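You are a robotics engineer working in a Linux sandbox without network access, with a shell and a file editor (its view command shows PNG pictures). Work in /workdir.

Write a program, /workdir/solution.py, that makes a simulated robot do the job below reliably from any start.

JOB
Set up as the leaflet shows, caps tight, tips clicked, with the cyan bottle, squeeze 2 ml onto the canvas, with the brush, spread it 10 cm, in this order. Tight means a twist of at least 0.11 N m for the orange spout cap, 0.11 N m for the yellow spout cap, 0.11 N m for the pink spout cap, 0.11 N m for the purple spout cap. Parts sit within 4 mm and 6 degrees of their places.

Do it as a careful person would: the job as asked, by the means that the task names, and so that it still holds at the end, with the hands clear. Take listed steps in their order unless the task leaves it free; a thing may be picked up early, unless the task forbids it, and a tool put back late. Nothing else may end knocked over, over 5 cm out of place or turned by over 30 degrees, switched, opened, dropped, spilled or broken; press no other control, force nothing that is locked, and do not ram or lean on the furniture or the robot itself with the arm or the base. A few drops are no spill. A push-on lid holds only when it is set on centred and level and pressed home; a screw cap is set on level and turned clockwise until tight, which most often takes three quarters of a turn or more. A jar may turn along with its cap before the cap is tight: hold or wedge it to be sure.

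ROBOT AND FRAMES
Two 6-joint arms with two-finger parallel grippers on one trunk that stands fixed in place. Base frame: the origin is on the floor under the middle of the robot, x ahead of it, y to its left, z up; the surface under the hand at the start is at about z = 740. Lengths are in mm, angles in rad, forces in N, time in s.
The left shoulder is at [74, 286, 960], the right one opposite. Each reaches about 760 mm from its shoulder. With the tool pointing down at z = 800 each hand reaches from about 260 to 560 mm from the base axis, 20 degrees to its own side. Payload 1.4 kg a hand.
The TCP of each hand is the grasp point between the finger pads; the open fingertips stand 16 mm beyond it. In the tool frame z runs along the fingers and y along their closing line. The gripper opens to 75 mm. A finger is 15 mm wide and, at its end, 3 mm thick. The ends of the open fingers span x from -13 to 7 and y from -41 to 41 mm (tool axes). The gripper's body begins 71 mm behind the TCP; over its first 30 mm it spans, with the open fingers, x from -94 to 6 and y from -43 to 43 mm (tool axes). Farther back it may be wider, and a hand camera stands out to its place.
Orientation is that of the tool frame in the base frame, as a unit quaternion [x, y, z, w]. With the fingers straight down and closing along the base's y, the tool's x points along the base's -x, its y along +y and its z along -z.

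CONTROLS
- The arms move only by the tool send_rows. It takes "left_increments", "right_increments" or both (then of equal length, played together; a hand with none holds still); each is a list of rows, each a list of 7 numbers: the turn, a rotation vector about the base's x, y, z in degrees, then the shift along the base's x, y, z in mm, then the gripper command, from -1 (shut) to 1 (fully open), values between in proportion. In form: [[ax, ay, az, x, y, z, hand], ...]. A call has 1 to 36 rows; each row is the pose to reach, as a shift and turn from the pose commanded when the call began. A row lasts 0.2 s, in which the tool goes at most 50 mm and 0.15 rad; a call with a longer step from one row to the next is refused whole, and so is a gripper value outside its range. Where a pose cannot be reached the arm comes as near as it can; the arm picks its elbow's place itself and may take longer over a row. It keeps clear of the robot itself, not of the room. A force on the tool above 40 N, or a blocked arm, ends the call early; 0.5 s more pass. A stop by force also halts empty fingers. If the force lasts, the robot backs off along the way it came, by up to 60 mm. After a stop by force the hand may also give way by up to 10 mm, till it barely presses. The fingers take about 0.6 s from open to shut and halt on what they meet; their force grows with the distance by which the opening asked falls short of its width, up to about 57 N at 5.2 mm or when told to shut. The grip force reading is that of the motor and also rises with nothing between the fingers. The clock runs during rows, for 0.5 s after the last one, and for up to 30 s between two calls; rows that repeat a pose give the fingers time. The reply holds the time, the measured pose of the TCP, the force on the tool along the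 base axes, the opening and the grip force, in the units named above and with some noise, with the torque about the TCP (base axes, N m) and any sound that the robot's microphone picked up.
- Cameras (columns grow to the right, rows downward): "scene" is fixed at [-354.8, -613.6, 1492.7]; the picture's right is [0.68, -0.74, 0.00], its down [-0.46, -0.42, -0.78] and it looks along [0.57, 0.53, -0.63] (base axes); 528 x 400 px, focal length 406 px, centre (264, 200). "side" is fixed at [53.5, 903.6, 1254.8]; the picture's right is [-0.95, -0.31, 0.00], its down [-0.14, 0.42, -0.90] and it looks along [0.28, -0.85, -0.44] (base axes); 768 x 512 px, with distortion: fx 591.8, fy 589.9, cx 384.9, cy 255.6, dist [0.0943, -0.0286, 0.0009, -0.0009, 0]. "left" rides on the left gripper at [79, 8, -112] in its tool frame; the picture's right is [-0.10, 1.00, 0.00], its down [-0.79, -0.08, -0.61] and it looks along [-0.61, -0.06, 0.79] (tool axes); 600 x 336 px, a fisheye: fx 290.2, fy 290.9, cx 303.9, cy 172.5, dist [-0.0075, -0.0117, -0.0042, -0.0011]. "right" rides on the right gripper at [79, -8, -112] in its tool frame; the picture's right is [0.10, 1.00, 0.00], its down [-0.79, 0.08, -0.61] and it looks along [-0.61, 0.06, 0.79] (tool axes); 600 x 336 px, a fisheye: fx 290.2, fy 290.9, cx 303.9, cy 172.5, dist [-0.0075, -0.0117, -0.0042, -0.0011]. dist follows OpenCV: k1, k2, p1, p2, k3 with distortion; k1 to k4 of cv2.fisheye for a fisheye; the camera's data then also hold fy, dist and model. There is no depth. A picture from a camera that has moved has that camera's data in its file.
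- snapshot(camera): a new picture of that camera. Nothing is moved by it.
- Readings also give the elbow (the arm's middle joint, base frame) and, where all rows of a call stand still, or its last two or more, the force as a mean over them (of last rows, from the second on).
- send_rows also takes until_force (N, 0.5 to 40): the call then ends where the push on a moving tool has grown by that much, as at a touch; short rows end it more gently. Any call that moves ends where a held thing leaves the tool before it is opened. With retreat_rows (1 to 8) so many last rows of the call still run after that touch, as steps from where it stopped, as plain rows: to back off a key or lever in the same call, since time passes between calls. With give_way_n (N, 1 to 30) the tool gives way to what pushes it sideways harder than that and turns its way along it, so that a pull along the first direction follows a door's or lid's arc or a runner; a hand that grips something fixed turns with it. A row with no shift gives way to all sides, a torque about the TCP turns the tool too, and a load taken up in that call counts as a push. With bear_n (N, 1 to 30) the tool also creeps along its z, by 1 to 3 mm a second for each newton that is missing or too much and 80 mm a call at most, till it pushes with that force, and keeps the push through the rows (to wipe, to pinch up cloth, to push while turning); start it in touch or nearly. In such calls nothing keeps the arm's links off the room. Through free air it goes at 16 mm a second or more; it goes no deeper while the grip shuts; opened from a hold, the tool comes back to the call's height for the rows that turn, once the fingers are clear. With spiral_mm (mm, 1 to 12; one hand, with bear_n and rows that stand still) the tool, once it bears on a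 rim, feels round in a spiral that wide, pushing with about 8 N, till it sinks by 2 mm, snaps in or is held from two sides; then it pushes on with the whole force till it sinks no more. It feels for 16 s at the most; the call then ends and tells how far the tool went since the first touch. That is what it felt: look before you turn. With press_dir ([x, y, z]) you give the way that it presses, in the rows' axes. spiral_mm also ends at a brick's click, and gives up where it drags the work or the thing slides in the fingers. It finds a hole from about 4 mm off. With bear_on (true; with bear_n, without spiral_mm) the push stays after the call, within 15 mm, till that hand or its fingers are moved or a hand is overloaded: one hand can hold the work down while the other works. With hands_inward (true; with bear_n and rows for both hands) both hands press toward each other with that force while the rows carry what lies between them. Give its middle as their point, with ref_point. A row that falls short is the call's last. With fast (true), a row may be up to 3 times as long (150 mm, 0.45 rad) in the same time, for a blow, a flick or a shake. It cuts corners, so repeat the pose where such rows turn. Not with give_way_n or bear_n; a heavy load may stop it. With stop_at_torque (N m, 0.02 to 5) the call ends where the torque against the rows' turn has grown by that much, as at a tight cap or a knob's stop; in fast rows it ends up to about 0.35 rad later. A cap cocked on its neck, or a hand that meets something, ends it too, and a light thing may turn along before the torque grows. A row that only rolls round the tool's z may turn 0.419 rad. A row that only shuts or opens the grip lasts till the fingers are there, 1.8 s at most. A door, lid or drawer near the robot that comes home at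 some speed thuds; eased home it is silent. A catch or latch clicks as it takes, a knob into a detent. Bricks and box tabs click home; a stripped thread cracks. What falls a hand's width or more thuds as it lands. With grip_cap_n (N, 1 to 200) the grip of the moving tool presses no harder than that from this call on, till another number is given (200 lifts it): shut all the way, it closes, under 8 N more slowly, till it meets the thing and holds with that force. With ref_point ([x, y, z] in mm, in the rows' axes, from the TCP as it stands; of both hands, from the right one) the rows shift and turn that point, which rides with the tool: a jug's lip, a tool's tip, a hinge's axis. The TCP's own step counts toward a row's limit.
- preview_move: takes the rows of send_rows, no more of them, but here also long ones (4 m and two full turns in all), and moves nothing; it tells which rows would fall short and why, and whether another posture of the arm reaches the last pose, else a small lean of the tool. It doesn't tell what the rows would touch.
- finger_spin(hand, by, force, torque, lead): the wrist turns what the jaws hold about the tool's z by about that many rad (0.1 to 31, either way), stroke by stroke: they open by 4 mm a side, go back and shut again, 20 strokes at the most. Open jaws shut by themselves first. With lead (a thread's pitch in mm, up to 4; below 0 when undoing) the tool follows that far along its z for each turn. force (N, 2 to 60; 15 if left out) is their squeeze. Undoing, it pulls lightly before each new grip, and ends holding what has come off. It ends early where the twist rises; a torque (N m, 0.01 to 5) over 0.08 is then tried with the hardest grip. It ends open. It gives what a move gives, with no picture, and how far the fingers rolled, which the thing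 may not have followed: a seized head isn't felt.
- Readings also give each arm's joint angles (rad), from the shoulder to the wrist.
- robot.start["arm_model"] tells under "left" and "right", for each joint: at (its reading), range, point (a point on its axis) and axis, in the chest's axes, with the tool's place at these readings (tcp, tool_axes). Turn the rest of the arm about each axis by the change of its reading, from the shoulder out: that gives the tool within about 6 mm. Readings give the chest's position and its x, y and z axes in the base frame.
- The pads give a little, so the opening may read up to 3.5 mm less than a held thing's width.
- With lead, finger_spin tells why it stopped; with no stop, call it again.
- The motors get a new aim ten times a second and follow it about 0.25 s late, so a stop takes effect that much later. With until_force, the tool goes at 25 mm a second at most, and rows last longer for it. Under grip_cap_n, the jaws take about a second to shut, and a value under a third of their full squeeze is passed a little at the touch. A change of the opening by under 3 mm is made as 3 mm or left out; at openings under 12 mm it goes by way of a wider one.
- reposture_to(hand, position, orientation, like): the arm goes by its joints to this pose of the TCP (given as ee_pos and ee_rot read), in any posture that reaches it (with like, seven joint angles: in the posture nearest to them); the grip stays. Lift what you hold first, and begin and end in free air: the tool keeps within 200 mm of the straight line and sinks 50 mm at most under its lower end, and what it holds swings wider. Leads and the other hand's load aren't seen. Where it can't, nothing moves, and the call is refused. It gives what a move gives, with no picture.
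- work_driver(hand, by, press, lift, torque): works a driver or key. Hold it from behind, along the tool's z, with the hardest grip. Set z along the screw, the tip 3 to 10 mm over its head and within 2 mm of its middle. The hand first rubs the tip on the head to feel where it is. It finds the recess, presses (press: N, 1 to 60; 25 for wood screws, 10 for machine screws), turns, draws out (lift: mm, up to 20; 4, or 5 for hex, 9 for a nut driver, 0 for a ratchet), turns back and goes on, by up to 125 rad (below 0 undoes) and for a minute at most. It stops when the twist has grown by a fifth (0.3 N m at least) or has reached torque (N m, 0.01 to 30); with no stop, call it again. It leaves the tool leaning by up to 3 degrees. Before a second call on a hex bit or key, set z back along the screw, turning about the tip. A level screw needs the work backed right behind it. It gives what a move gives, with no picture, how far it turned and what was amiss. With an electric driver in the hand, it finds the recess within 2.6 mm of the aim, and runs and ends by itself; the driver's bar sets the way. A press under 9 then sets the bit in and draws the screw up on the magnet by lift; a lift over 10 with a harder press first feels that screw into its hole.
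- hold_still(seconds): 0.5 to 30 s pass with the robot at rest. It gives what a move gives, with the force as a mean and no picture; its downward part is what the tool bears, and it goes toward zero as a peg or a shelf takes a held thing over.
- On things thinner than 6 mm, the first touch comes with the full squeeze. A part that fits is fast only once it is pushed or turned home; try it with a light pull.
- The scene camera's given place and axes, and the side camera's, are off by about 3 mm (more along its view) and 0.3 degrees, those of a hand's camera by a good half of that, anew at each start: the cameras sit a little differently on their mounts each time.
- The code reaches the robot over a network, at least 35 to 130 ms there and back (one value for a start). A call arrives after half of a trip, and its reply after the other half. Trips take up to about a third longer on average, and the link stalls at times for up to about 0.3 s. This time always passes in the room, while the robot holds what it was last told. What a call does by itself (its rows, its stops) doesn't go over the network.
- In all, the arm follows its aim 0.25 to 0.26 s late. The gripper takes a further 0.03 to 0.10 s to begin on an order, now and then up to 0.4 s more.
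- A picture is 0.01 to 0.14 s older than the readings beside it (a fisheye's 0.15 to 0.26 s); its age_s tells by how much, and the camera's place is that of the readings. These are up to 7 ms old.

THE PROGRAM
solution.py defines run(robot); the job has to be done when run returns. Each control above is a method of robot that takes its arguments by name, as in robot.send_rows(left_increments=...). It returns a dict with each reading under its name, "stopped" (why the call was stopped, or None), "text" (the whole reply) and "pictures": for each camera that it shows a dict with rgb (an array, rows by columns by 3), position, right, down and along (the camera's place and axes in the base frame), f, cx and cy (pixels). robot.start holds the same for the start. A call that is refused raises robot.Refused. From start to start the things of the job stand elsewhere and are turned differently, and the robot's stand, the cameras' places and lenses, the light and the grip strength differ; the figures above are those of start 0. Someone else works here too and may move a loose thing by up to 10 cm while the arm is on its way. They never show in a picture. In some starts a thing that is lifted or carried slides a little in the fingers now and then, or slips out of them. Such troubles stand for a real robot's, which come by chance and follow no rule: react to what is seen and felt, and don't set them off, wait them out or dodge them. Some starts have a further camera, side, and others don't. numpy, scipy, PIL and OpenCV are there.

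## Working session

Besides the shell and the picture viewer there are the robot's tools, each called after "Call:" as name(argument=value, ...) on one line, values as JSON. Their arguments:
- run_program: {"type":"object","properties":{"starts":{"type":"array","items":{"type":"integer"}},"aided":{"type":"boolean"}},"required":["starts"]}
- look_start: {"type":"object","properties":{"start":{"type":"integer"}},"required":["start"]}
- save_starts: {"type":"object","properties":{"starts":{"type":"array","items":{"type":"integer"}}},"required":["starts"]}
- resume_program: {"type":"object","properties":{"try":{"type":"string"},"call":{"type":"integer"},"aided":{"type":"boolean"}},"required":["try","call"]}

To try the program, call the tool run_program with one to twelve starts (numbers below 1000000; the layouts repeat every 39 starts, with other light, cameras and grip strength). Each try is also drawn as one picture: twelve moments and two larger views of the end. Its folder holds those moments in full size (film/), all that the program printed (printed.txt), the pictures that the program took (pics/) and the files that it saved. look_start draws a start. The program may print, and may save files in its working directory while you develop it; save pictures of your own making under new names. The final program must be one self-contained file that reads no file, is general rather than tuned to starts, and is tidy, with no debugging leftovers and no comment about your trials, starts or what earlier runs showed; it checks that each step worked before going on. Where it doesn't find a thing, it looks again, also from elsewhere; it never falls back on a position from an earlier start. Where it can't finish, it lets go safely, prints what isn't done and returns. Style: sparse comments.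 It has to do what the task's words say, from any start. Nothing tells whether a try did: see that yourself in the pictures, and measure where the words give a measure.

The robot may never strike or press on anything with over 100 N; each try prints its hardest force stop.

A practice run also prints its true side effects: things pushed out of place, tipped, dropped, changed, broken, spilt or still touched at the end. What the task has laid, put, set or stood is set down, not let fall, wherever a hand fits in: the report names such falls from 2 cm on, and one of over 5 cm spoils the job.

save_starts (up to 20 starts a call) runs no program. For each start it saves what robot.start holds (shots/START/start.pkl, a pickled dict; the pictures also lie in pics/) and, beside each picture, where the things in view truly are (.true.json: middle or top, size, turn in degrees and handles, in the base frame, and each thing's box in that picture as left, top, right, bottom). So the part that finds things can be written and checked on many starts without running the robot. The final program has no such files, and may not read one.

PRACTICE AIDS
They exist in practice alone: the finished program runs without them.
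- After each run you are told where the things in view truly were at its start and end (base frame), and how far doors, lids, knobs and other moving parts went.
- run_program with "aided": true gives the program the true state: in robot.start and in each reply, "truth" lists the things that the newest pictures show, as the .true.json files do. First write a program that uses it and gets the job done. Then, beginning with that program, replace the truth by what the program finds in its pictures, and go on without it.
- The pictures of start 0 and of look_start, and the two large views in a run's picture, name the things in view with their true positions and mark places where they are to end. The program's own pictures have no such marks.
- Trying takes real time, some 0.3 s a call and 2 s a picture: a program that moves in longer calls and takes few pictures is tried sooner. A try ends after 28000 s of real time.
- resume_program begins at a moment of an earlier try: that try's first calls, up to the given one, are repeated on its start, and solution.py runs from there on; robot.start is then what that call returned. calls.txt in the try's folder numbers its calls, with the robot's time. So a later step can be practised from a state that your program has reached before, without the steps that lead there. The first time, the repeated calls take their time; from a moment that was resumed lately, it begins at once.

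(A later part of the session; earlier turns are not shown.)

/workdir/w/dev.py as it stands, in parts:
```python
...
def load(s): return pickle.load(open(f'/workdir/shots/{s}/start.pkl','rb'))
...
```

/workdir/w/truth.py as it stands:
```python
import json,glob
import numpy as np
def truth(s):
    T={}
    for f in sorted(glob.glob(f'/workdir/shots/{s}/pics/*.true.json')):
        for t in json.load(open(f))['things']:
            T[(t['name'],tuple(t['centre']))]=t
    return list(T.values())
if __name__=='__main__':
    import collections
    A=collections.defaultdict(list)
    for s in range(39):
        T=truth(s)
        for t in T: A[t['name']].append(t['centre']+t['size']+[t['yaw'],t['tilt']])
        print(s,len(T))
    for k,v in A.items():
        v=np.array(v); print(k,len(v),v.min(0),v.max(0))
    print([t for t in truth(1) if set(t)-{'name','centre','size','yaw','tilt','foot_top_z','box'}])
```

```bash
cd /workdir/w; cat devhooks.py build.py y1.py dump.py t21.py mock.py t20.py ed.py mont.py; ls /workdir /workdir/runs | tail -60
```

```text
import pickle, time, os
from PIL import Image, ImageDraw
np.set_printoptions(precision=2, suppress=True, linewidth=200)


class Dev:
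    def __init__(self):
        self.log, self.n, self.calls, self.t, self.sends = None, 0, 0, 0, []
        self.quiet = False
    def note(self, *a):
        if self.log is None:
            self.log = open("log.txt", "w")
        print(f"[{self.calls} t{self.t:.0f} c{time.process_time():.0f}]", *[f"{x:.2f}" if isinstance(x, (float, np.floating)) else x for x in a], file=self.log, flush=True)
    def sent(self, arm, reply, options):
        self.t = reply["t"]
        s = arm.side
        self.note("  sent", s[0], "lag", ((arm.aim - arm.q) * 1000).round(), "miss", difference(arm.target, arm.pose)[:3].round(1), "gap", arm.gap, "gf", reply[s + "_grip_force"],
                  "F", reply.get(s + "_mean force", reply[s + "_ft_force"]), "T", reply[s + "_wrist_torque"], options or "", reply["stopped"] or "")
        extra = [l for l in reply["text"].split("\n") if not l.startswith(("t:", "left_", "right_", "chest ", "left joints", "right joints")) and l.strip()]
        if extra and extra != [reply["stopped"]]:
            self.note("  TEXT", extra)
    def viewed(self, world, view):
        self.n += 1
        view.n = self.n
        self.note("view", self.n, view.arm.side, "placed" if view.placed else "-", "tray", world.calibration.x[-3:] * (1, 1, 57.3))
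    def draw(self, world, view, tag="", things=None, scale=1.5):
        im = Image.fromarray(view.rgb).resize((int(view.rgb.shape[1] * scale), int(view.rgb.shape[0] * scale)), Image.BICUBIC)
        d = ImageDraw.Draw(im)
        for t in things or world.things:
            if t.local is None or norm(t.pose[:3, 3] - view.eye) > 700: continue
            for paint, pts, n, dep in outline(view, t, t.pose, world.standing() if things else ()):
                for x, y in (view.project(apply(t.pose, pts)) + 0.5) * scale - 0.5: d.point((x, y), fill=(255, 0, 0) if t.lost else (0, 255, 0))
        P = apply(world.tray.pose, TRAY_POINTS)
        for x, y in (view.project(P)[view.sees(P)] + 0.5) * scale - 0.5: d.point((x, y), fill=(255, 255, 0))
        im = im.rotate(180) if view.fisheye else im
        ImageDraw.Draw(im).text((5, 20), f"{view.n} {tag}", fill=(255, 255, 0))
        os.makedirs("v", exist_ok=True); im.save(f"v/{view.n:03d}.jpg", quality=88)
    def surveyed(self, world, views):
        for v in views: self.draw(world, v, "survey")
        for t in world.things: self.note(t.name, None if t.lost else (t.pose[:3, 3], heading(t.pose) / DEG))
        for side in FEET: self.note(side, world.calibration.part(side)[:18] / DEG, world.calibration.part(side)[18:24], world.calibration.part(side)[24:] / DEG)
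    def save(self, world, name):
        pickle.dump(dict(state=freeze(world), calls=self.calls, n=self.n), open(f"state_{name}.pkl", "wb"))
        self.note("SAVED", name, "call", self.calls)


def freeze(obj):
    import io
    class P(pickle.Pickler):
        def persistent_id(self, o):
            if isinstance(o, Counting): return "robot"
            if isinstance(o, type) and globals().get(o.__name__) is o and o.__module__ == __name__: return "class " + o.__name__
    b = io.BytesIO(); P(b).dump(obj); return b.getvalue()


def thaw(path, robot=None):
    import io
    D = pickle.load(open(path, "rb"))
    class U(pickle.Unpickler):
        def persistent_load(self, pid): return robot if pid == "robot" else globals()[pid[6:]]
    DEV.calls, DEV.n = D["calls"], D["n"]
    return U(io.BytesIO(D["state"])).load()


class Counting:
    """Counts the calls and keeps the replies for a replay."""
    def __init__(self, robot):
        self.robot, self.start, self.Refused = robot, robot.start, robot.Refused
        self.file = open("replies.pkl", "wb")
        self.keep(robot.start, "start", {})
    def keep(self, reply, name, kw):
        slim = dict(reply)
        if name != "start":
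            slim["pictures"] = {c: dict(p, rgb=cv2.imencode(".png", p["rgb"])[1]) for c, p in (reply.get("pictures") or {}).items()}
        pickle.dump((name, kw, slim), self.file); self.file.flush()
    def __getattr__(self, name):
        if name.startswith("__"): raise AttributeError(name)
        def call(**kw):
            reply = getattr(self.robot, name)(**kw)
            DEV.calls += 1
            self.keep(reply, name, kw)
            return reply
        return call


DEV = Dev()
D6 = (1, 1, 1, 57.3, 57.3, 57.3)


def dev_truth(world, *things, camera=None):
    if "truth" not in world.robot.start: return
    T = world.robot.snapshot(camera=camera or "scene").get("truth") or []
    if isinstance(T, dict): T = T.get("things", T)
    for t in T:
        if any(x.name.split()[0] in t["name"] for x in things):
            DEV.note("   TRUTH", t["name"], t["centre"], t.get("yaw"), t.get("tilt"))
DEV.truth = dev_truth
def start_number():
    return int(os.getcwd().rsplit("start", 1)[1].split("_")[0])
import sys,glob,re
src=''.join(open(f).read() for f in sorted(glob.glob('/workdir/w/src/*.py')))
if len(sys.argv)>1 and sys.argv[1]=='final':
    src=''.join(l for l in src.splitlines(True) if not l.rstrip().endswith('# dev'))
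else:
    src+=open('/workdir/w/devhooks.py').read()+''.join('\n\n'+open(f).read() for f in sys.argv[1:])
compile(src,'solution.py','exec')
open('/workdir/solution.py','w').write(src); print(len(src.splitlines()),'lines')
def run(robot):
    w = Job(Counting(robot)); w.survey(); DEV.save(w, "survey")
    n = start_number()
    if n in (0, 2, 6):
        w.place_risers(); DEV.save(w, "risers")
        w.place_canvas(); DEV.save(w, "canvas")
    else:
        k = {1: 2, 5: 3, 27: 0}[n]
        w.place_bottle(k); DEV.save(w, "bottle")
        w.fit_cap(k); DEV.save(w, "cap")
        w.fit_tip(k); DEV.save(w, "tip")
        w.place_cup(); DEV.save(w, "cup")
"""replay a run with its own code and dump the world at each gauge/refit"""
import sys,os,pickle,types,cv2
run=sys.argv[1]; skip_state=sys.argv[2] if len(sys.argv)>2 else None
M=types.ModuleType('sol'); sys.modules['sol']=M
exec(open(f'/workdir/runs/{run}/solution.py').read(),M.__dict__)
R=[]
with open(f'/workdir/runs/{run}/replies.pkl','rb') as f:
    while True:
        try: R.append(pickle.load(f))
        except EOFError: break
class Replay:
    class Refused(Exception): pass
    def __init__(self): self.start=R[0][2]; self.i=1
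    def __getattr__(self,name):
        if name.startswith('__'): raise AttributeError(name)
        def call(**kw):
            n,k,r=R[self.i]; self.i+=1; assert n==name,(n,name,self.i)
            r=dict(r); r['pictures']={c:dict(p,rgb=cv2.imdecode(p['rgb'],1)) for c,p in r['pictures'].items()}
            return r
        return call
d=f'/tmp/dump/{run}'; os.makedirs(d,exist_ok=True); os.chdir(d)
M.DEV.draw=lambda *a,**k:None; M.Counting.keep=lambda *a:None
g=M.World.gauge
def gauge(self,doubts,views,*a,**k):
    keep=[v.cache for v in views]
    for v in views: v.cache={}
    pickle.dump(dict(state=M.freeze((self,doubts,views)),calls=M.DEV.calls,n=M.DEV.n),open(f'g{M.DEV.calls:04d}.pkl','wb'))
    for v,c in zip(views,keep): v.cache=c
    return g(self,doubts,views,*a,**k)
M.World.gauge=gauge
try: M.run(Replay())
except Exception as e: print(run,'ended',repr(e))
from dev import *
def pics(run):
    out=[]
    for i,(n,k,r) in enumerate(replies(run)):
        if n=='snapshot' and k['camera'] in FEET: out.append((i,k['camera'],cv2.imdecode(r['pictures'][k['camera']]['rgb'],1)[::-1,::-1]))
    return out
def crop(im,x,y,w,h,s): return Image.fromarray(im[y:y+h,x:x+w].copy()).resize((w*s,h*s),Image.BICUBIC)
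if __name__=='__main__':
    P=pics('021_start1')
    mont([crop(P[39][2],260,175,75,125,6),crop(P[38][2],170,225,150,90,6),crop(P[38][2],290,215,100,90,6),crop(P[39][2],330,170,100,90,6)],2,'a.png')
import sys
extra=sys.argv[1:]
from dev import *
import full
class Mock:
    class Refused(Exception): pass
    def __init__(self,start):
        self.start=start; self.t=0; self.w=None; self.n=0
        self.pose={s:rigid(start[s+'_ee_pos'],Rotation.from_quat(start[s+'_ee_rot']).as_matrix()) for s in FEET}; self.gap={s:75. for s in FEET}
    def reply(self):
        r=dict(t=self.t,stopped=None,text='click',pictures={})
        for a in self.w.arms:
            s=a.side; P=FEET[s]@links(a.goal)[-1]
            r.update({s+'_ee_pos':P[:3,3],s+'_ee_rot':Rotation.from_matrix(P[:3,:3]).as_quat(),s+'_finger_gap':self.gap[s],s+'_grip_force':0,s+'_ft_force':[0,0,0],s+'_wrist_torque':[0,0,0]})
        return r
    def send_rows(self,**kw):
        for a in self.w.arms:
            rows=kw.get(a.side+'_increments')
            if rows:
                R=np.array(rows); assert len(R)<=36 and np.abs(R[:,6]).max()<=1 and np.isfinite(R).all()
                P=nudged(np.eye(4),np.vstack([np.zeros(6),np.c_[R[:,3:6],R[:,:3]*DEG]])); d=difference(P[1:],P[:-1])
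                assert norm(d[:,:3]).max()<=50 and norm(d[:,3:]).max()<=0.15,(norm(d[:,:3]).max(),norm(d[:,3:]).max())
                self.t+=0.2*len(R)+0.65; g=(R[-1,6]+1)*37.5
                near=[t for t in self.w.things if t.local is not None and t.distance(a.pose[None,:3,3]+8*a.pose[:3,2])[0]<4]
                if near: g=max(g,GRIPS[min(near,key=lambda t:t.distance(a.pose[None,:3,3]+8*a.pose[:3,2])[0]).kind][0]-1)
                self.gap[a.side]=g
        return self.reply()
    def hold_still(self,seconds): self.t+=seconds; return self.reply()
    def snapshot(self,camera):
        r=self.reply(); p=dict(self.start['pictures'][camera]); self.n+=1
        if camera in FEET:
            a=self.w.arms[camera=='right']; C=FEET[camera]@links(a.q)[-1]@MOUNTS[camera]
            p.update(position=C[:3,3],right=C[:3,0],down=C[:3,1],along=C[:3,2])
        p['rgb']=np.full_like(p['rgb'],128); r['pictures']={camera:p}; return r
def mock_world(state,s,cls=None):
    os.makedirs('/tmp/mock',exist_ok=True); m=Mock(load(s)); w=thaw(state,m); w.__class__=cls or Job; m.w=w; os.chdir('/tmp/mock')
    for t in w.things:
        n=Thing(t.name,t.kind,t.paint); keep={k:getattr(t,k) for k in('carrier','local','doubt','lost')}; t.__dict__.update(n.__dict__); t.__dict__.update(keep)
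    full.World.place_view=lambda self,v:False; full.likeness=lambda *a:(0.9,50); DEV.draw=lambda *a,**k:None; DEV.save=lambda *a:None
    return w,m
from mock import *
s=int(sys.argv[1])
w,m=mock_world(f'/workdir/runs/008_start{s}/state_survey.pkl',s)
def ch(arm,cap): return cap.local[2,3]
w.cap_height=ch
def timed(f,*a):
    t,c,n=m.t,time.process_time(),m.n; f(*a); print(f.__name__,a,'sim %.0f cpu %.1f pics %d'%(m.t-t,time.process_time()-c,m.n-n))
timed(w.place_risers); timed(w.place_canvas)
for f in (w.place_bottle,w.fit_cap,w.fit_tip):
    for k in range(4): timed(f,k)
timed(w.place_cup); print(m.t,m.n,time.process_time())
def edit(p,*pairs):
    p='/workdir/w/src/'+p if '/' not in p else p
    s=open(p).read()
    for pair in pairs:
        if len(pair)==2:
            a,b=pair; assert a in s,(p,a); s=s.replace(a,b)
        else:
            a,e,b=pair; i=s.index(a); j=s.index(e,i) if e else len(s); s=s[:i]+b+s[j:]
    open(p,'w').write(s)
import sys,os
from PIL import Image, ImageDraw
def mont(files,cols,dst,scale=1.0,labels=None):
    ims=[Image.open(f).convert('RGB') if isinstance(f,str) else f for f in files]
    ims=[i.resize((int(i.width*scale),int(i.height*scale)),Image.LANCZOS) for i in ims]
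    w=max(i.width for i in ims);h=max(i.height for i in ims)
    rows=(len(ims)+cols-1)//cols
    M=Image.new('RGB',(w*cols,h*rows))
    d=ImageDraw.Draw(M)
    for k,i in enumerate(ims):
        M.paste(i,((k%cols)*w,(k//cols)*h))
        d.text(((k%cols)*w+3,(k//cols)*h+3),str(labels[k] if labels else (files[k][-30:] if isinstance(files[k],str) else k)),fill=(255,255,0))
    M.save(dst)
if __name__=='__main__':
    mont(sys.argv[4:],int(sys.argv[1]),sys.argv[3],float(sys.argv[2]))
/workdir:
pics
runs
shots
solution.py
start0
w

/workdir/runs:
003_start0
004_start0
004_start1
004_start2
005_start0
006_start0
007_start0
008_start1
008_start10
008_start11
008_start12
008_start2
008_start3
008_start4
008_start5
008_start6
008_start7
008_start8
008_start9
009_start1
010_start1
011_start1
012_start0
012_start1
012_start2
013_start0
013_start1
013_start2
014_start1
015_start1
016_start1
017_start1
018_start1
019_start1
020_start1
021_start0
021_start1
021_start2
021_start27
021_start5
021_start6
```

View /workdir/start0/pics/000_scene.png

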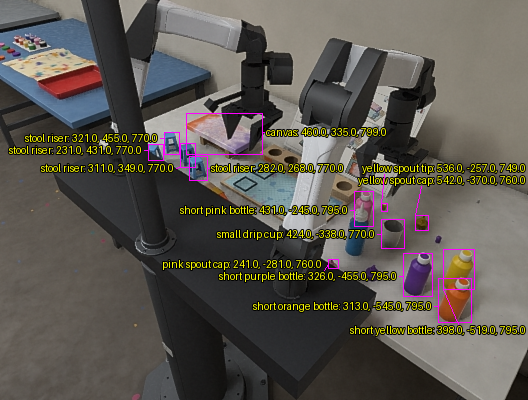

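View /workdir/start0/pics/000_side.png

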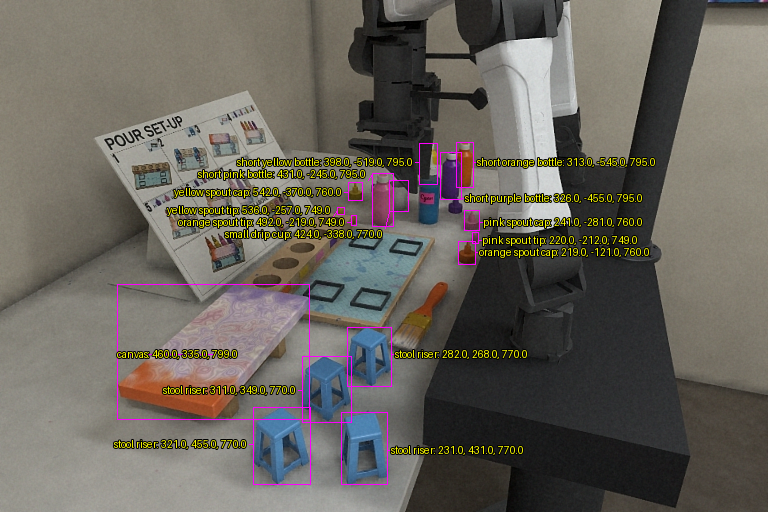

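```bash
cd /workdir/w; cat dev.py | head -120; ls ../runs/021_start1 ../runs/021_start1/film; grep -n "" ../runs/021_start1/log.txt | tail -120 | cut -c1-260
```

```text
import sys,glob,pickle,json
sys.path.insert(0,'/workdir/w')
src=''.join(open(f).read() for f in sorted(glob.glob('/workdir/w/src/*.py')))+open('/workdir/w/devhooks.py').read()
open('/workdir/w/full.py','w').write(src)
from full import *
from truth import truth
from mont import mont
from PIL import Image, ImageDraw
np.set_printoptions(precision=2,suppress=True,linewidth=170)
def load(s): return pickle.load(open(f'/workdir/shots/{s}/start.pkl','rb'))
def true_tray(s):
    c=[t['centre'] for t in truth(s) if t['name']=='canvas'][0]; return shift(c[0]-81.6,c[1]-335.1,0.)
FOOT=FEET
def lock(cal,h,q,drift,p,gap,white,wide):
    pose,doubt=cal.expect(h,q,drift); v=View(p,pose,doubt); v.hand=h; v.gap=gap; tray=cal.tray()
    v.clear&=1-v.silhouette(finger_hulls(gap),4,MOUNTS[h])
    if h in white: v.white=white[h]
    st=None; big=np.sqrt(doubt.diagonal()[:3].max())>3 or np.sqrt(doubt.diagonal()[3:].max())>0.7*DEG
    if big: st=nudged(pose,search(lambda x:tray_match(v,tray,nudged(pose,x),v.clear*0),doubt,count=1200 if wide else 300))
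    f=fit_camera(v,tray,st,reaches=(8,5,3,2) if big else (5,3,2)); v.share=0 if f is None else f[3]; v.step=np.zeros(6)
    if v.share>0.5:
        v.step=difference(f[0],pose)*[1,1,1,57.3,57.3,57.3]
        v.pose=cal.learn(h,q,drift,*f[:3]); v.doubt=np.linalg.inv(np.linalg.inv(doubt)+f[1])
        if h not in white and v.balance(apply(cal.tray(),BARE_TABLE)): white[h]=v.white
    v.q=q; v.drift=drift
    return v
def old_views(run,s,verbose=False):
    D=pickle.load(open(f'/workdir/runs/{run}/data.pkl','rb'))
    cal=Calibration(); white={}
    for rnd in range(2):
        out=[]; prev={}; cal.covariance=np.diag(cal.SCALE**2) if rnd==0 else cal.covariance
        for i,p in enumerate(D['pics']):
            h=p['cam']
            if h not in FEET: continue
            L=D['log'][p['log']]; q=solve_joints(inverse(FEET[h])@View.stated_pose(p)@inverse(MOUNTS[h]))
            drift=np.clip((q-prev.get(h,q))/0.01,-1,1); prev[h]=q
            v=lock(cal,h,q,drift,p,L[h+'_finger_gap'],white,i==0); v.i=i; out.append(v)
            if verbose and rnd==0: print(i,h,'share %.2f'%v.share,v.step,cal.x[-3:]*[1,1,57.3])
    return out,cal
def true_things(s,T=None):
    out=[]
    for t in T or truth(s):
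        n=t['name']; w=n.split()
        kind,paint={'stool':('riser','sky'),'canvas':('canvas','marble'),'small':('cup','hollow')}.get(w[0]) or (('bottle',w[1]) if w[0]=='short' else (w[2],w[0]))
        th=Thing(n,kind,paint); c=t['centre']
        th.put(shift(c[0],c[1],t['foot_top_z'][0])@turn('z',(t['yaw']+(90 if kind=='canvas' else 0))*DEG)); out.append(th)
    return out
def kit():
    L=[Thing('canvas','canvas','marble'),Thing('brush','brush','orange')]+[Thing(f'riser {i}','riser','sky') for i in range(4)]
    L+=[Thing('cyan bottle','squeeze bottle','teal')]+[Thing(c+' bottle','bottle',c) for c in COLOURS]+[Thing('cup','cup','hollow')]
    return L+[Thing(c+' '+k,k,c) for k in('cap','tip') for c in COLOURS]
def draw(v,things,scale=1.5,others=None):
    im=Image.fromarray(v.rgb).resize((int(v.rgb.shape[1]*scale),int(v.rgb.shape[0]*scale)),Image.BICUBIC); d=ImageDraw.Draw(im)
    for t in things:
        if t.pose is None: continue
        for paint,pts,n,dep in outline(v,t,t.pose,[o for o in (others or things) if o.pose is not None]):
            for x,y in (v.project(apply(t.pose,pts))+0.5)*scale-0.5: d.point((x,y),fill=(0,255,0))
    return im.rotate(180) if v.fisheye else im
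def survey_offline(V,T,verbose=True,s=None):
    tray=Thing('tray','tray'); tray.put(T); known=[tray]; K=kit(); TT=true_things(s) if s is not None else []
    def allowed(p):
        x,y,_=apply(inverse(T),p)[0]; return -200<x<330 and -680<y<600 and not(-87<x and abs(y)<175)
    res=[]
    for t in K:
        t0=time.time(); r=find(t,V,790. if t.kind=='canvas' else TABLE,known,allowed)
        if r is None: res.append((t.name,0,None,None)); verbose and print(t.name,'NONE'); continue
        if r[0]>0.3: t.put(r[1]); t.doubt=r[2]; known.append(t)
        c=[u for u in TT if u.kind==t.kind and u.paint==t.paint]; e=None
        if c:
            P=true_tray(s)@inverse(T)@r[1]; u=min(c,key=lambda u:norm(u.pose[:2,3]-P[:2,3])); e=np.r_[P[:3,3]-u.pose[:3,3],wrap(heading(P)-heading(u.pose),np.pi/2)/DEG if t.kind in HEADINGS else 0]
        res.append((t.name,r[0],r[1],e))
        if verbose: print(t.name.ljust(14),'%.2f'%r[0],r[1][:3,3].round(1),'%.0f'%(heading(r[1])/DEG),e,np.sqrt(r[2].diagonal()[:2]),'%.2fs'%(time.time()-t0))
    return known,res
import time

def replies(run):
    out=[]
    with open(f'/workdir/runs/{run}/replies.pkl','rb') as f:
        while True:
            try: out.append(pickle.load(f))
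            except EOFError: break
    return out
class Replay:
    class Refused(Exception): pass
    def __init__(self,run,skip=0):
        self.R=replies(run); self.start=self.R[0][2]; self.i=1+skip
    def __getattr__(self,name):
        if name.startswith('__'): raise AttributeError(name)
        def call(**kw):
            n,k,r=self.R[self.i]; self.i+=1; assert n==name,(n,name,self.i)
            r=dict(r); r['pictures']={c:dict(p,rgb=cv2.imdecode(p['rgb'],1)) for c,p in r['pictures'].items()}
            return r
        return call
import full, os
def replay_survey(run):
    os.makedirs('/tmp/rp',exist_ok=True); os.chdir('/tmp/rp'); keep=[]
    w=World(Replay(run)); DEV.surveyed=lambda w,v: keep.extend(v); w.survey(); os.chdir('/workdir/w'); return w,keep
def views_of(run,state,skip=lambda i:False):
    """all hand views of a run, placed with the calibration of a saved state"""
    w=thaw(f'/workdir/runs/{state}'); out=[]; gap={}
    for t in w.things: t.local=None
    for i,(n,k,r) in enumerate(replies(run)):
        for s in FEET: gap[s]=r.get(s+'_finger_gap',gap.get(s))
        if n=='snapshot' and k['camera'] in FEET and not skip(i):
            s=k['camera']; p=r['pictures'][s]; p=dict(p,rgb=cv2.imdecode(p['rgb'],1))
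            q=solve_joints(inverse(FEET[s])@View.stated_pose(p)@inverse(MOUNTS[s])); pose,doubt=w.calibration.expect(s,q,0*q)
            v=View(p,pose,doubt+spread(.7,.1)); v.clear&=1-v.silhouette(finger_hulls(gap[s]),3,w.calibration.mount(s)); v.white=w.white[s]; v.side=s; v.call=i; v.gap=gap[s]; v.q=q
            f=fit_camera(v,w.tray.pose); v.share=0 if f is None else f[3]
            if v.share>0.5: v.pose=f[0]
            v.cache={}; out.append(v)
    return w,out
../runs/021_start1:
calls.txt
film
film.png
log.txt
pics
printed.txt
replies.pkl
solution.py
state_bottle.pkl
state_cap.pkl
state_cap_on2.pkl
state_survey.pkl
v

../runs/021_start1/film:
00_0s.png
01_21s.png
02_40s.png
03_91s.png
04_115s.png
05_144s.png
06_189s.png
07_230s.png
08_257s.png
09_284s.png
10_337s.png
11_378s.png
311:[122 t313 c42] measured pink tip 0.88 42.00 [ 1.    0.18 17.99] lean 0.13
312:[123 t319 c42]   sent r lag [ -1.   6. -11.  13.   2.   0.] miss [-0.5 -0.4 -2.7] gap 11.80 gf 57.90 F [2.0, -0.3, 1.1] T [-0.06, 0.02, -0.03]  
313:[123 t319 c42] entered 1.80 [0.44 0.37 3.63]
314:[124 t322 c42]   sent r lag [  0.   8. -29.  52.  -2.   0.] miss [-3.4 -2.2 -2.6] gap 11.80 gf 58.30 F [1.4, 0.6, -0.3] T [0.07, -0.02, -0.02]  
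315:[124 t322 c42] pressed 14 [ 3.39  2.17  2.73  1.05 -1.45  0.06]
316:[125 t326 c42]   sent r lag [-1.  0. -9. 35. -1. -3.] miss [-3.6 -3.  -3.4] gap 11.80 gf 58.10 F [-1.2, -0.7, -0.6] T [0.04, -0.12, -0.02]  
317:[125 t326 c42] pressed 22 [ 3.53  2.99  3.21  1.01 -1.13 -0.06]
318:[126 t329 c42]   sent r lag [ -3.  -6. -19.  89.  -6.  -3.] miss [-8.4 -9.1 -3.9] gap 11.80 gf 58.10 F [-6.2, -5.2, 2.2] T [0.02, 0.08, -0.01]  stopped in row 10 (right hand): the arm was blocked; the commanded pose is now the measured one
319:[126 t329 c42]   TEXT ['stops so far: 1', 'stopped in row 10 (right hand): the arm was blocked; the commanded pose is now the measured one']
320:[126 t329 c42] pressed 28 [ 8.33  9.05  3.75  2.26 -2.87  0.33]
321:[127 t330 c42]   sent r lag [ -1. -23.  11. -43.  -6.   3.] miss [ 6.8  2.6 14.8] gap 11.80 gf 57.90 F [0.8, 0.3, -1.7] T [0.1, -0.06, 0.0]  
322:[127 t330 c42]   TEXT ['stops so far: 1']
323:[128 t333 c42]   sent r lag [ -2. -18.  12. -48.  -7.   7.] miss [ 7.6  2.5 12.3] gap 11.80 gf 57.60 F [-0.2, 0.2, -0.9] T [0.03, -0.07, 0.0]  
324:[128 t333 c42]   TEXT ['stops so far: 1']
325:[128 t333 c42] settle [  7.61   2.51  12.36  28.77 -45.62 -10.94]
326:[129 t333 c42] tray 0 1.00 0.11 [-0.05 -0.2  -0.06 -0.    0.03 -0.02]
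327:[129 t333 c42] view 41 left placed tray [484.63  47.    -0.15]
328:[130 t333 c42] tray 0 0.83 2.88 [-0.25  0.97  0.29  0.04 -0.11  0.2 ]
329:[130 t333 c42] view 42 right placed tray [484.67  46.81  -0.19]
330:[130 t333 c42]    gauge pink bottle [-2.96 -2.22 -0.18  0.03 -0.05 -0.  ] [0.64 0.51 0.27 0.1  0.1  0.01]
331:[130 t333 c42]    gauge pink cap [-3.12 -2.35 -0.35  0.05 -0.09 -0.  ] [0.65 0.51 0.31 0.2  0.21 0.01]
332:[130 t333 c42]    gauge pink tip [ 0.42  0.31  0.17 -0.02 -0.05  0.1 ] [0.95 0.76 0.5  0.61 0.86 0.43]
333:[130 t333 c42]    gauge left [0. 0. 0. 0. 0. 0.] [0.73 0.73 0.63 0.1  0.12 0.15]
334:[130 t333 c42]    gauge right [ 0.64  0.3   0.01 -0.04  0.01  0.1 ] [0.62 0.57 0.48 0.09 0.1  0.14]
335:[130 t333 c42] measured pink tip 0.67 29.00 [-4.26  1.45  7.84] lean 2.82
336:[131 t337 c42]   sent r lag [  0. -21.  14. -98.  -8.   9.] miss [ 8.5  6.4 10.4] gap 11.80 gf 57.70 F [-1.2, -1.0, -0.9] T [0.04, -0.02, -0.02]  
337:[131 t337 c42]   TEXT ['stops so far: 1']
338:[131 t337 c42] settle [  8.55   6.44  10.43  32.93 -50.62  -2.31]
339:[132 t337 c42] tray 0 1.00 0.12 [-0.05 -0.2  -0.08 -0.    0.03 -0.02]
340:[132 t337 c42] view 43 left placed tray [484.67  46.88  -0.19]
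341:[133 t337 c42] tray 0 0.86 1.84 [ 0.15  0.22 -0.05 -0.08 -0.11  0.15]
342:[133 t337 c42] view 44 right placed tray [484.64  46.81  -0.23]
343:[133 t337 c43]    gauge pink bottle [ 2.28  1.46  0.08 -0.02  0.03 -0.  ] [0.4  0.34 0.24 0.09 0.1  0.01]
344:[133 t337 c43]    gauge pink cap [ 2.42  1.57  0.11 -0.01  0.07 -0.  ] [0.39 0.33 0.26 0.19 0.21 0.01]
345:[133 t337 c43]    gauge pink tip [-0.29  0.09 -0.71 -0.06  0.14 -0.03] [0.46 0.38 0.35 0.59 0.86 0.42]
346:[133 t337 c43]    gauge left [ 0.09 -0.49  0.11  0.04 -0.03 -0.05] [0.67 0.65 0.57 0.09 0.11 0.14]
347:[133 t337 c43]    gauge right [ 0.07  0.4  -0.48  0.02 -0.   -0.02] [0.54 0.49 0.42 0.09 0.09 0.13]
348:[133 t337 c43] measured pink tip 0.90 35.00 [-11.26  -9.07   7.35] lean 3.40
349:[134 t341 c43]   sent r lag [ -1. -11.  -7. -86.  -4.   7.] miss [3.  2.  2.8] gap 11.80 gf 57.80 F [-10.1, -6.1, -2.5] T [0.09, -0.13, 0.06]  
350:[134 t341 c43]   TEXT ['stops so far: 1']
351:[134 t341 c43] settle [ 3.06  2.02  2.82  6.86 -9.52  2.82]
352:[135 t341 c43] tray 0 0.97 0.14 [-0.04 -0.23 -0.06 -0.01  0.02 -0.03]
353:[135 t341 c43] view 45 left placed tray [484.64  46.88  -0.22]
354:[136 t341 c43] tray 0 0.88 0.90 [-0.36  0.01 -0.25 -0.08  0.05  0.1 ]
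355:[136 t341 c43] view 46 right placed tray [484.69  46.9   -0.24]
356:[136 t341 c43]    gauge pink bottle [ 0.39  0.08  0.02  0.02  0.01 -0.  ] [0.42 0.36 0.24 0.09 0.1  0.01]
357:[136 t341 c43]    gauge pink cap [ 0.44  0.07 -0.01  0.09  0.01 -0.  ] [0.4  0.35 0.26 0.18 0.2  0.01]
358:[136 t341 c43]    gauge pink tip [ 0.12  0.44 -0.17 -0.16  0.1  -0.02] [0.47 0.4  0.32 0.57 0.82 0.42]
359:[136 t341 c43]    gauge left [ 0.23 -0.18  0.23  0.04 -0.04 -0.06] [0.66 0.63 0.57 0.09 0.11 0.14]
360:[136 t341 c43]    gauge right [ 0.06  0.47 -0.37 -0.   -0.01 -0.01] [0.54 0.51 0.42 0.09 0.1  0.14]
361:[136 t341 c43] measured pink tip 0.88 40.00 [-1.9  -2.18 17.35] lean 0.71
362:[137 t345 c43]   sent r lag [ -3.  -7.  -2. -90.  -3.   9.] miss [ 0.7 -0.6 -3.5] gap 11.80 gf 58.50 F [-2.7, -2.3, -0.9] T [0.03, -0.08, 0.04]  
363:[137 t345 c43]   TEXT ['stops so far: 1']
364:[137 t345 c43] settle [ 0.71 -0.61 -3.45  1.18  4.37 -1.8 ]
365:[138 t345 c43] tray 0 1.00 0.12 [-0.04 -0.22 -0.06 -0.01  0.02 -0.03]
366:[138 t345 c43] view 47 left placed tray [484.68  46.97  -0.24]
367:[139 t345 c43] view 48 right - tray [484.68  46.97  -0.24]
368:[139 t345 c44]    gauge pink bottle [-0.61  0.3  -0.07 -0.01 -0.02 -0.  ] [0.52 0.49 0.27 0.09 0.1  0.01]
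369:[139 t345 c44]    gauge pink cap [-0.61  0.3  -0.13 -0.01 -0.06 -0.  ] [0.51 0.47 0.3  0.18 0.2  0.01]
370:[139 t345 c44]    gauge pink tip [ 0.1   0.01  0.6   0.07 -0.21  0.01] [0.55 0.5  0.35 0.58 0.83 0.42]
371:[139 t345 c44]    gauge left [ 0.03 -0.17  0.01  0.02 -0.01 -0.02] [0.67 0.64 0.57 0.09 0.11 0.14]
372:[139 t345 c44]    gauge right [ 0.27  0.2   0.31  0.01 -0.02  0.01] [0.54 0.52 0.45 0.13 0.13 0.14]
373:[139 t345 c44] measured pink tip 0.95 42.00 [ 1.74  0.06 23.6 ] lean 0.67
374:[140 t351 c44]   sent r lag [  0.  -9.  11. -94.  -1.   8.] miss [-2.2  0.2 -5.6] gap 11.80 gf 58.00 F [-3.1, -2.6, -1.5] T [0.05, -0.03, 0.05]  
375:[140 t351 c44]   TEXT ['stops so far: 1']
376:[140 t351 c44] entered 3.00 [ 2.12 -0.24  6.55]
377:[141 t354 c44]   sent r lag [  6. -25.  27. -86.   3.   8.] miss [-7.7  2.  -3.2] gap 11.80 gf 57.70 F [8.5, 6.1, 0.0] T [-0.08, 0.12, -0.09]  
378:[141 t354 c44]   TEXT ['stops so far: 1']
379:[141 t354 c44] pressed 14 [ 7.67 -2.02  3.32  0.26 -0.91 -0.73]
380:[142 t356 c44]   sent r lag [  2. -37.  57. -73.   7.   7.] miss [-13.5  -3.5  -9.8] gap 11.80 gf 58.00 F [-9.1, -5.6, -1.5] T [0.08, -0.09, -0.01]  stopped in row 9 (right hand): the arm was blocked; the commanded pose is now the measured one
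381:[142 t356 c44]   TEXT ['stops so far: 2', 'stopped in row 9 (right hand): the arm was blocked; the commanded pose is now the measured one']
382:[142 t356 c44] pressed 22 [13.39  3.41  9.58  1.12 -2.41 -0.76]
383:[143 t359 c44]   sent r lag [  3. -50.  43. -28.   8.  13.] miss [-17.9  -5.   -3.8] gap 11.80 gf 58.10 F [-11.0, -8.0, 1.9] T [0.0, 0.08, 0.03]  stopped in row 10 (right hand): the arm was blocked; the commanded pose is now the measured one
384:[143 t359 c44]   TEXT ['stops so far: 3', 'stopped in row 10 (right hand): the arm was blocked; the commanded pose is now the measured one']
385:[143 t359 c44] pressed 28 [18.27  4.17  3.34  1.4  -3.47 -0.74]
386:[144 t360 c44]   sent r lag [ -3. -35.  12. -68.  -1.   8.] miss [-4.3 -3.2  6.5] gap 11.80 gf 57.80 F [4.0, 3.2, -0.7] T [-0.01, -0.04, -0.01]  
387:[144 t360 c44]   TEXT ['stops so far: 3']
388:[145 t363 c44]   sent r lag [ -5. -28.   4. -72.  -6.   2.] miss [-1.2 -4.5  5.6] gap 11.80 gf 58.10 F [-0.4, -1.0, -1.9] T [0.05, -0.04, 0.0]  
389:[145 t363 c44]   TEXT ['stops so far: 3']
390:[145 t363 c44] settle [-1.11 -4.45  5.7  -7.72  0.47 -1.7 ]
391:[146 t363 c44] tray 0 1.00 0.28 [-0.09 -0.29 -0.06 -0.02  0.03 -0.05]
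392:[146 t363 c44] view 49 left placed tray [484.68  47.03  -0.24]
393:[147 t363 c44] tray 0 0.86 0.18 [-0.01 -0.02  0.01 -0.04 -0.02  0.04]
394:[147 t363 c44] view 50 right placed tray [484.69  47.04  -0.24]
395:[147 t363 c44]    gauge pink bottle [ 1.08 -0.35  0.07  0.01  0.01 -0.  ] [0.42 0.36 0.24 0.09 0.1  0.01]
396:[147 t363 c44]    gauge pink cap [ 1.1  -0.35  0.1   0.02  0.02 -0.  ] [0.41 0.35 0.26 0.18 0.2  0.01]
397:[147 t363 c44]    gauge pink tip [ 0.1   0.49 -0.46  0.03 -0.1  -0.01] [0.49 0.4  0.33 0.59 0.84 0.42]
398:[147 t363 c44]    gauge left [ 0.12 -0.33  0.09  0.03 -0.03 -0.04] [0.65 0.62 0.57 0.09 0.11 0.13]
399:[147 t363 c44]    gauge right [ 0.22  0.68 -0.64  0.03 -0.   -0.01] [0.53 0.5  0.42 0.09 0.1  0.14]
400:[147 t363 c44] measured pink tip 0.89 36.00 [ 1.72  5.2  13.29] lean 0.85
401:[148 t367 c44]   sent r lag [ -6. -26.  10. -70.  -5.   2.] miss [-1.5 -1.7 -2.6] gap 11.80 gf 58.30 F [-1.4, -1.1, -0.6] T [0.02, -0.03, -0.01]  
402:[148 t367 c44]   TEXT ['stops so far: 3']
403:[148 t367 c44] settle [-1.48 -1.63 -2.5  -5.41  8.17  0.57]
404:[149 t367 c45] tray 0 0.97 0.17 [-0.06 -0.24 -0.05 -0.01  0.03 -0.03]
405:[149 t367 c45] view 51 left placed tray [484.69  47.09  -0.24]
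406:[150 t367 c45] view 52 right - tray [484.69  47.09  -0.24]
407:[150 t367 c45]    gauge pink bottle [ 0.    0.14 -0.03 -0.   -0.   -0.  ] [0.52 0.49 0.27 0.09 0.1  0.01]
408:[150 t367 c45]    gauge pink cap [ 0.03  0.12 -0.08  0.01 -0.02 -0.  ] [0.5  0.47 0.3  0.18 0.2  0.01]
409:[150 t367 c45]    gauge pink tip [-0.36  0.27 -0.29  0.02 -0.08  0.04] [0.56 0.5  0.35 0.58 0.84 0.42]
410:[150 t367 c45]    gauge left [ 0.1  -0.17  0.13  0.04 -0.03 -0.04] [0.66 0.63 0.58 0.09 0.11 0.14]
411:[150 t367 c45]    gauge right [-0.12  0.35 -0.24 -0.03  0.06  0.05] [0.54 0.52 0.45 0.13 0.13 0.14]
412:[150 t367 c45] measured pink tip 0.92 43.00 [ 2.97  1.82 22.53] lean 1.08
413:[151 t371 c45]   sent r lag [ -4. -22.  -4. -59. -11.   2.] miss [-0.2 -0.2  0.9] gap 11.80 gf 57.90 F [6.7, 5.4, 1.7] T [-0.05, 0.08, -0.01]  
414:[151 t371 c45]   TEXT ['stops so far: 3']
415:[151 t371 c45] settle [-0.11 -0.14  0.96 -4.9   1.39 -3.32]
416:[152 t371 c45] tray 0 0.97 0.18 [-0.07 -0.24 -0.06 -0.01  0.03 -0.03]
417:[152 t371 c45] view 53 left placed tray [484.69  47.15  -0.24]
418:[153 t371 c45] tray 0 0.85 0.26 [ 0.22 -0.16  0.12 -0.03 -0.05 -0.01]
419:[153 t371 c45] view 54 right placed tray [484.68  47.14  -0.24]
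420:[153 t371 c45]    gauge pink bottle [ 0.26 -0.2  -0.01  0.   -0.01 -0.  ] [0.42 0.36 0.24 0.09 0.1  0.01]
421:[153 t371 c45]    gauge pink cap [ 0.26 -0.18 -0.03  0.01 -0.06 -0.  ] [0.4  0.35 0.26 0.18 0.2  0.01]
422:[153 t371 c45]    gauge pink tip [ 0.02  0.14  0.02  0.02  0.   -0.01] [0.47 0.4  0.32 0.58 0.83 0.42]
423:[153 t371 c45]    gauge left [ 0.17 -0.21  0.07  0.03 -0.03 -0.05] [0.64 0.62 0.56 0.09 0.11 0.13]
424:[153 t371 c45]    gauge right [ 0.07  0.36 -0.24  0.01  0.02 -0.01] [0.54 0.5  0.42 0.09 0.1  0.14]
425:[153 t371 c46] measured pink tip 0.89 41.00 [ 0.63  1.56 18.07] lean 0.50
426:[154 t377 c46]   sent r lag [ -4. -23.  28. -61.  -5.   5.] miss [ -5.6  -2.6 -11.8] gap 11.80 gf 58.00 F [3.4, 2.6, 2.0] T [-0.06, 0.04, -0.01]  
427:[154 t377 c46]   TEXT ['stops so far: 3']
428:[154 t377 c46] entered 4.00 [ 5.58  2.6  12.75]
429:[155 t378 c46]   sent r lag [ -4. -27.  -6. -58.  -6.   5.] miss [-0.2  0.8  3.9] gap 11.80 gf 58.60 F [5.0, 3.7, -0.4] T [-0.04, -0.03, -0.04]  
430:[155 t378 c46]   TEXT ['stops so far: 3']
```

```bash
cd /workdir/w; ls /tmp/dump/*; grep -n -E "plan|sweep|TRUTH" ../runs/021_start{1,5,27}/log.txt | cut -c1-200; python - <<'E'
import json,glob
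f=glob.glob('/workdir/shots/0/**/*right*.true.json',recursive=True)[0]
T=json.load(open(f)); 
T=T if isinstance(T,list) else T.get('things',T)
for t in T:
    if 'tip' in t['name'] or 'cap' in t['name']: print(t)
E
```

```text
/tmp/dump/021_start0:
g0036.pkl
g0039.pkl
g0045.pkl
g0055.pkl
g0058.pkl
g0064.pkl
g0076.pkl
g0079.pkl
g0085.pkl
g0095.pkl
g0098.pkl
g0104.pkl
g0119.pkl
g0122.pkl
g0125.pkl
g0131.pkl
log.txt
replies.pkl
state_canvas.pkl
state_canvas_held.pkl
state_risers.pkl
state_survey.pkl

/tmp/dump/021_start1:
g0036.pkl
g0039.pkl
g0042.pkl
g0048.pkl
g0059.pkl
g0062.pkl
g0068.pkl
g0073.pkl
g0086.pkl
g0091.pkl
g0100.pkl
g0114.pkl
g0117.pkl
g0122.pkl
g0130.pkl
g0133.pkl
g0136.pkl
g0139.pkl
g0147.pkl
g0150.pkl
g0153.pkl
log.txt
replies.pkl
state_bottle.pkl
state_cap.pkl
state_cap_on2.pkl
state_survey.pkl

/tmp/dump/021_start2:
g0036.pkl
g0039.pkl
g0042.pkl
g0047.pkl
g0050.pkl
g0053.pkl
g0056.pkl
g0062.pkl
g0072.pkl
g0075.pkl
g0080.pkl
g0085.pkl
g0090.pkl
g0096.pkl
g0107.pkl
g0110.pkl
g0116.pkl
g0126.pkl
g0129.pkl
g0134.pkl
g0139.pkl
g0145.pkl
g0159.pkl
g0162.pkl
g0168.pkl
log.txt
replies.pkl
state_canvas.pkl
state_canvas_held.pkl
state_risers.pkl
state_survey.pkl

/tmp/dump/021_start27:
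g0036.pkl
g0039.pkl
g0045.pkl
g0056.pkl
g0059.pkl
g0065.pkl
g0069.pkl
g0076.pkl
g0083.pkl
g0092.pkl
g0104.pkl
g0107.pkl
g0112.pkl
g0117.pkl
g0122.pkl
log.txt
replies.pkl
state_bottle.pkl
state_cap.pkl
state_cap_on0.pkl
state_survey.pkl

/tmp/dump/021_start5:
g0037.pkl
g0040.pkl
g0046.pkl
g0055.pkl
g0071.pkl
g0074.pkl
g0077.pkl
g0080.pkl
g0083.pkl
g0089.pkl
g0093.pkl
g0101.pkl
g0106.pkl
g0115.pkl
g0130.pkl
g0133.pkl
g0138.pkl
g0146.pkl
g0151.pkl
g0154.pkl
log.txt
replies.pkl
state_bottle.pkl
state_cap.pkl
state_cap_on3.pkl
state_survey.pkl

/tmp/dump/021_start6:
g0036.pkl
g0039.pkl
g0045.pkl
g0055.pkl
g0058.pkl
g0064.pkl
g0075.pkl
g0078.pkl
g0084.pkl
g0095.pkl
g0098.pkl
g0104.pkl
log.txt
replies.pkl
state_risers.pkl
state_survey.pkl
../runs/021_start1/log.txt:85:[26 t50 c34] plan pink bottle 2.06 left direct 50.00
../runs/021_start1/log.txt:140:[48 t119 c37] plan pink cap 3.27 right direct 50.00
../runs/021_start1/log.txt:193:[68 t160 c39] sweep left 50.00 260.00 350.00
../runs/021_start1/log.txt:233:[92 t248 c40]    TRUTH short pink bottle [608.0, 50.0, 809.0] -149.00 0
../runs/021_start1/log.txt:234:[92 t248 c40]    TRUTH pink spout cap [608.0, 50.0, 871.0] 51.00 0
../runs/021_start1/log.txt:235:[92 t248 c40]    TRUTH pink spout tip [625.0, -245.0, 749.0] -27.00 0
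../runs/021_start1/log.txt:238:[95 t256 c40]    TRUTH short pink bottle [609.0, 50.0, 809.0] 180.00 0
../runs/021_start1/log.txt:239:[95 t256 c40]    TRUTH pink spout cap [609.0, 50.0, 871.0] 6.00 0
../runs/021_start1/log.txt:240:[95 t256 c40]    TRUTH pink spout tip [625.0, -245.0, 749.0] -27.00 0
../runs/021_start1/log.txt:242:[97 t263 c40]    TRUTH short pink bottle [608.0, 49.0, 809.0] 143.00 0
../runs/021_start1/log.txt:243:[97 t263 c40]    TRUTH pink spout cap [608.0, 49.0, 871.0] -37.00 0
../runs/021_start1/log.txt:244:[97 t263 c40]    TRUTH pink spout tip [625.0, -245.0, 749.0] -27.00 0
../runs/021_start1/log.txt:246:[99 t269 c40]    TRUTH short pink bottle [608.0, 50.0, 809.0] 100.00 0
../runs/021_start1/log.txt:247:[99 t269 c40]    TRUTH pink spout cap [608.0, 50.0, 871.0] -80.00 0
../runs/021_start1/log.txt:248:[99 t269 c40]    TRUTH pink spout tip [625.0, -245.0, 749.0] -27.00 0
../runs/021_start1/log.txt:262:[103 t275 c40] plan pink tip 4.83 right direct 50.00
../runs/021_start5/log.txt:84:[26 t49 c44] plan purple bottle 2.69 right direct 60.00
../runs/021_start5/log.txt:131:[46 t118 c48] plan purple cap 12.36 right [ 387.29 -100.  ] 8.00
../runs/021_start5/log.txt:160:[61 t152 c50] plan purple cap 5.49 right direct 50.00
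../runs/021_start5/log.txt:245:[89 t202 c53] sweep right 60.00 290.00 360.00
../runs/021_start5/log.txt:277:[107 t292 c53]    TRUTH short purple bottle [658.0, -17.0, 809.0] -1.00 0
../runs/021_start5/log.txt:280:[110 t300 c53]    TRUTH short purple bottle [658.0, -18.0, 809.0] -31.00 0
../runs/021_start5/log.txt:283:[112 t303 c54]    TRUTH short purple bottle [657.0, -17.0, 809.0] -61.00 1
../runs/021_start5/log.txt:286:[114 t306 c54]    TRUTH short purple bottle [660.0, -16.0, 810.0] -48.00 4
../runs/021_start5/log.txt:308:[119 t314 c54] plan purple tip 5.52 right direct 50.00
../runs/021_start27/log.txt:81:[26 t48 c48] plan orange bottle 2.09 left direct 50.00
../runs/021_start27/log.txt:127:[45 t114 c50] plan orange cap 2.07 left direct 37.00
../runs/021_start27/log.txt:178:[65 t154 c52] sweep left 0.00 200.00 430.00
../runs/021_start27/log.txt:214:[84 t236 c53]    TRUTH short orange bottle [508.0, 237.0, 809.0] -65.00 0
../runs/021_start27/log.txt:215:[84 t236 c53]    TRUTH orange spout cap [508.0, 237.0, 871.0] -68.00 0
../runs/021_start27/log.txt:216:[84 t236 c53]    TRUTH orange spout tip [348.0, -144.0, 749.0] 78.00 0
../runs/021_start27/log.txt:219:[87 t245 c53]    TRUTH short orange bottle [508.0, 237.0, 809.0] -95.00 0
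../runs/021_start27/log.txt:220:[87 t245 c53]    TRUTH orange spout cap [508.0, 237.0, 871.0] -112.00 0
../runs/021_start27/log.txt:221:[87 t245 c53]    TRUTH orange spout tip [348.0, -144.0, 749.0] 78.00 0
../runs/021_start27/log.txt:223:[89 t250 c53]    TRUTH short orange bottle [508.0, 237.0, 809.0] -132.00 0
../runs/021_start27/log.txt:224:[89 t250 c53]    TRUTH orange spout cap [508.0, 237.0, 871.0] -154.00 0
../runs/021_start27/log.txt:225:[89 t250 c53]    TRUTH orange spout tip [348.0, -144.0, 749.0] 78.00 0
../runs/021_start27/log.txt:227:[91 t256 c53]    TRUTH short orange bottle [507.0, 236.0, 809.0] -175.00 0
../runs/021_start27/log.txt:228:[91 t256 c53]    TRUTH orange spout cap [507.0, 236.0, 871.0] 163.00 0
../runs/021_start27/log.txt:229:[91 t256 c53]    TRUTH orange spout tip [348.0, -144.0, 749.0] 78.00 0
../runs/021_start27/log.txt:238:[93 t258 c53] plan orange tip 3.11 left direct 46.00
{'name': 'orange spout cap', 'centre': [219.0, -121.0, 760.0], 'size': [32.0, 32.0, 40.0], 'yaw': 81.0, 'tilt': 0, 'foot_top_z': [740.0, 780.0], 'box': [458, -27, 498, 11]}
{'name': 'orange spout tip', 'centre': [492.0, -219.0, 749.0], 'size': [13.0, 13.0, 19.0], 'yaw': 100.0, 'tilt': 0, 'foot_top_z': [740.0, 759.0]}
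{'name': 'yellow spout cap', 'centre': [542.0, -370.0, 760.0], 'size': [32.0, 32.0, 40.0], 'yaw': 168.0, 'tilt': 0, 'foot_top_z': [740.0, 780.0], 'box': [233, 170, 256, 196]}
{'name': 'yellow spout tip', 'centre': [536.0, -257.0, 749.0], 'size': [13.0, 13.0, 19.0], 'yaw': 67.0, 'tilt': 0, 'foot_top_z': [740.0, 759.0], 'box': [316, 181, 325, 194]}
{'name': 'pink spout cap', 'centre': [241.0, -281.0, 760.0], 'size': [32.0, 32.0, 40.0], 'yaw': 160.0, 'tilt': 0, 'foot_top_z': [740.0, 780.0], 'box': [329, -48, 364, -17]}
{'name': 'pink spout tip', 'centre': [220.0, -212.0, 749.0], 'size': [13.0, 13.0, 19.0], 'yaw': -64.0, 'tilt': 0, 'foot_top_z': [740.0, 759.0], 'box': [401, -41, 421, -25]}
```

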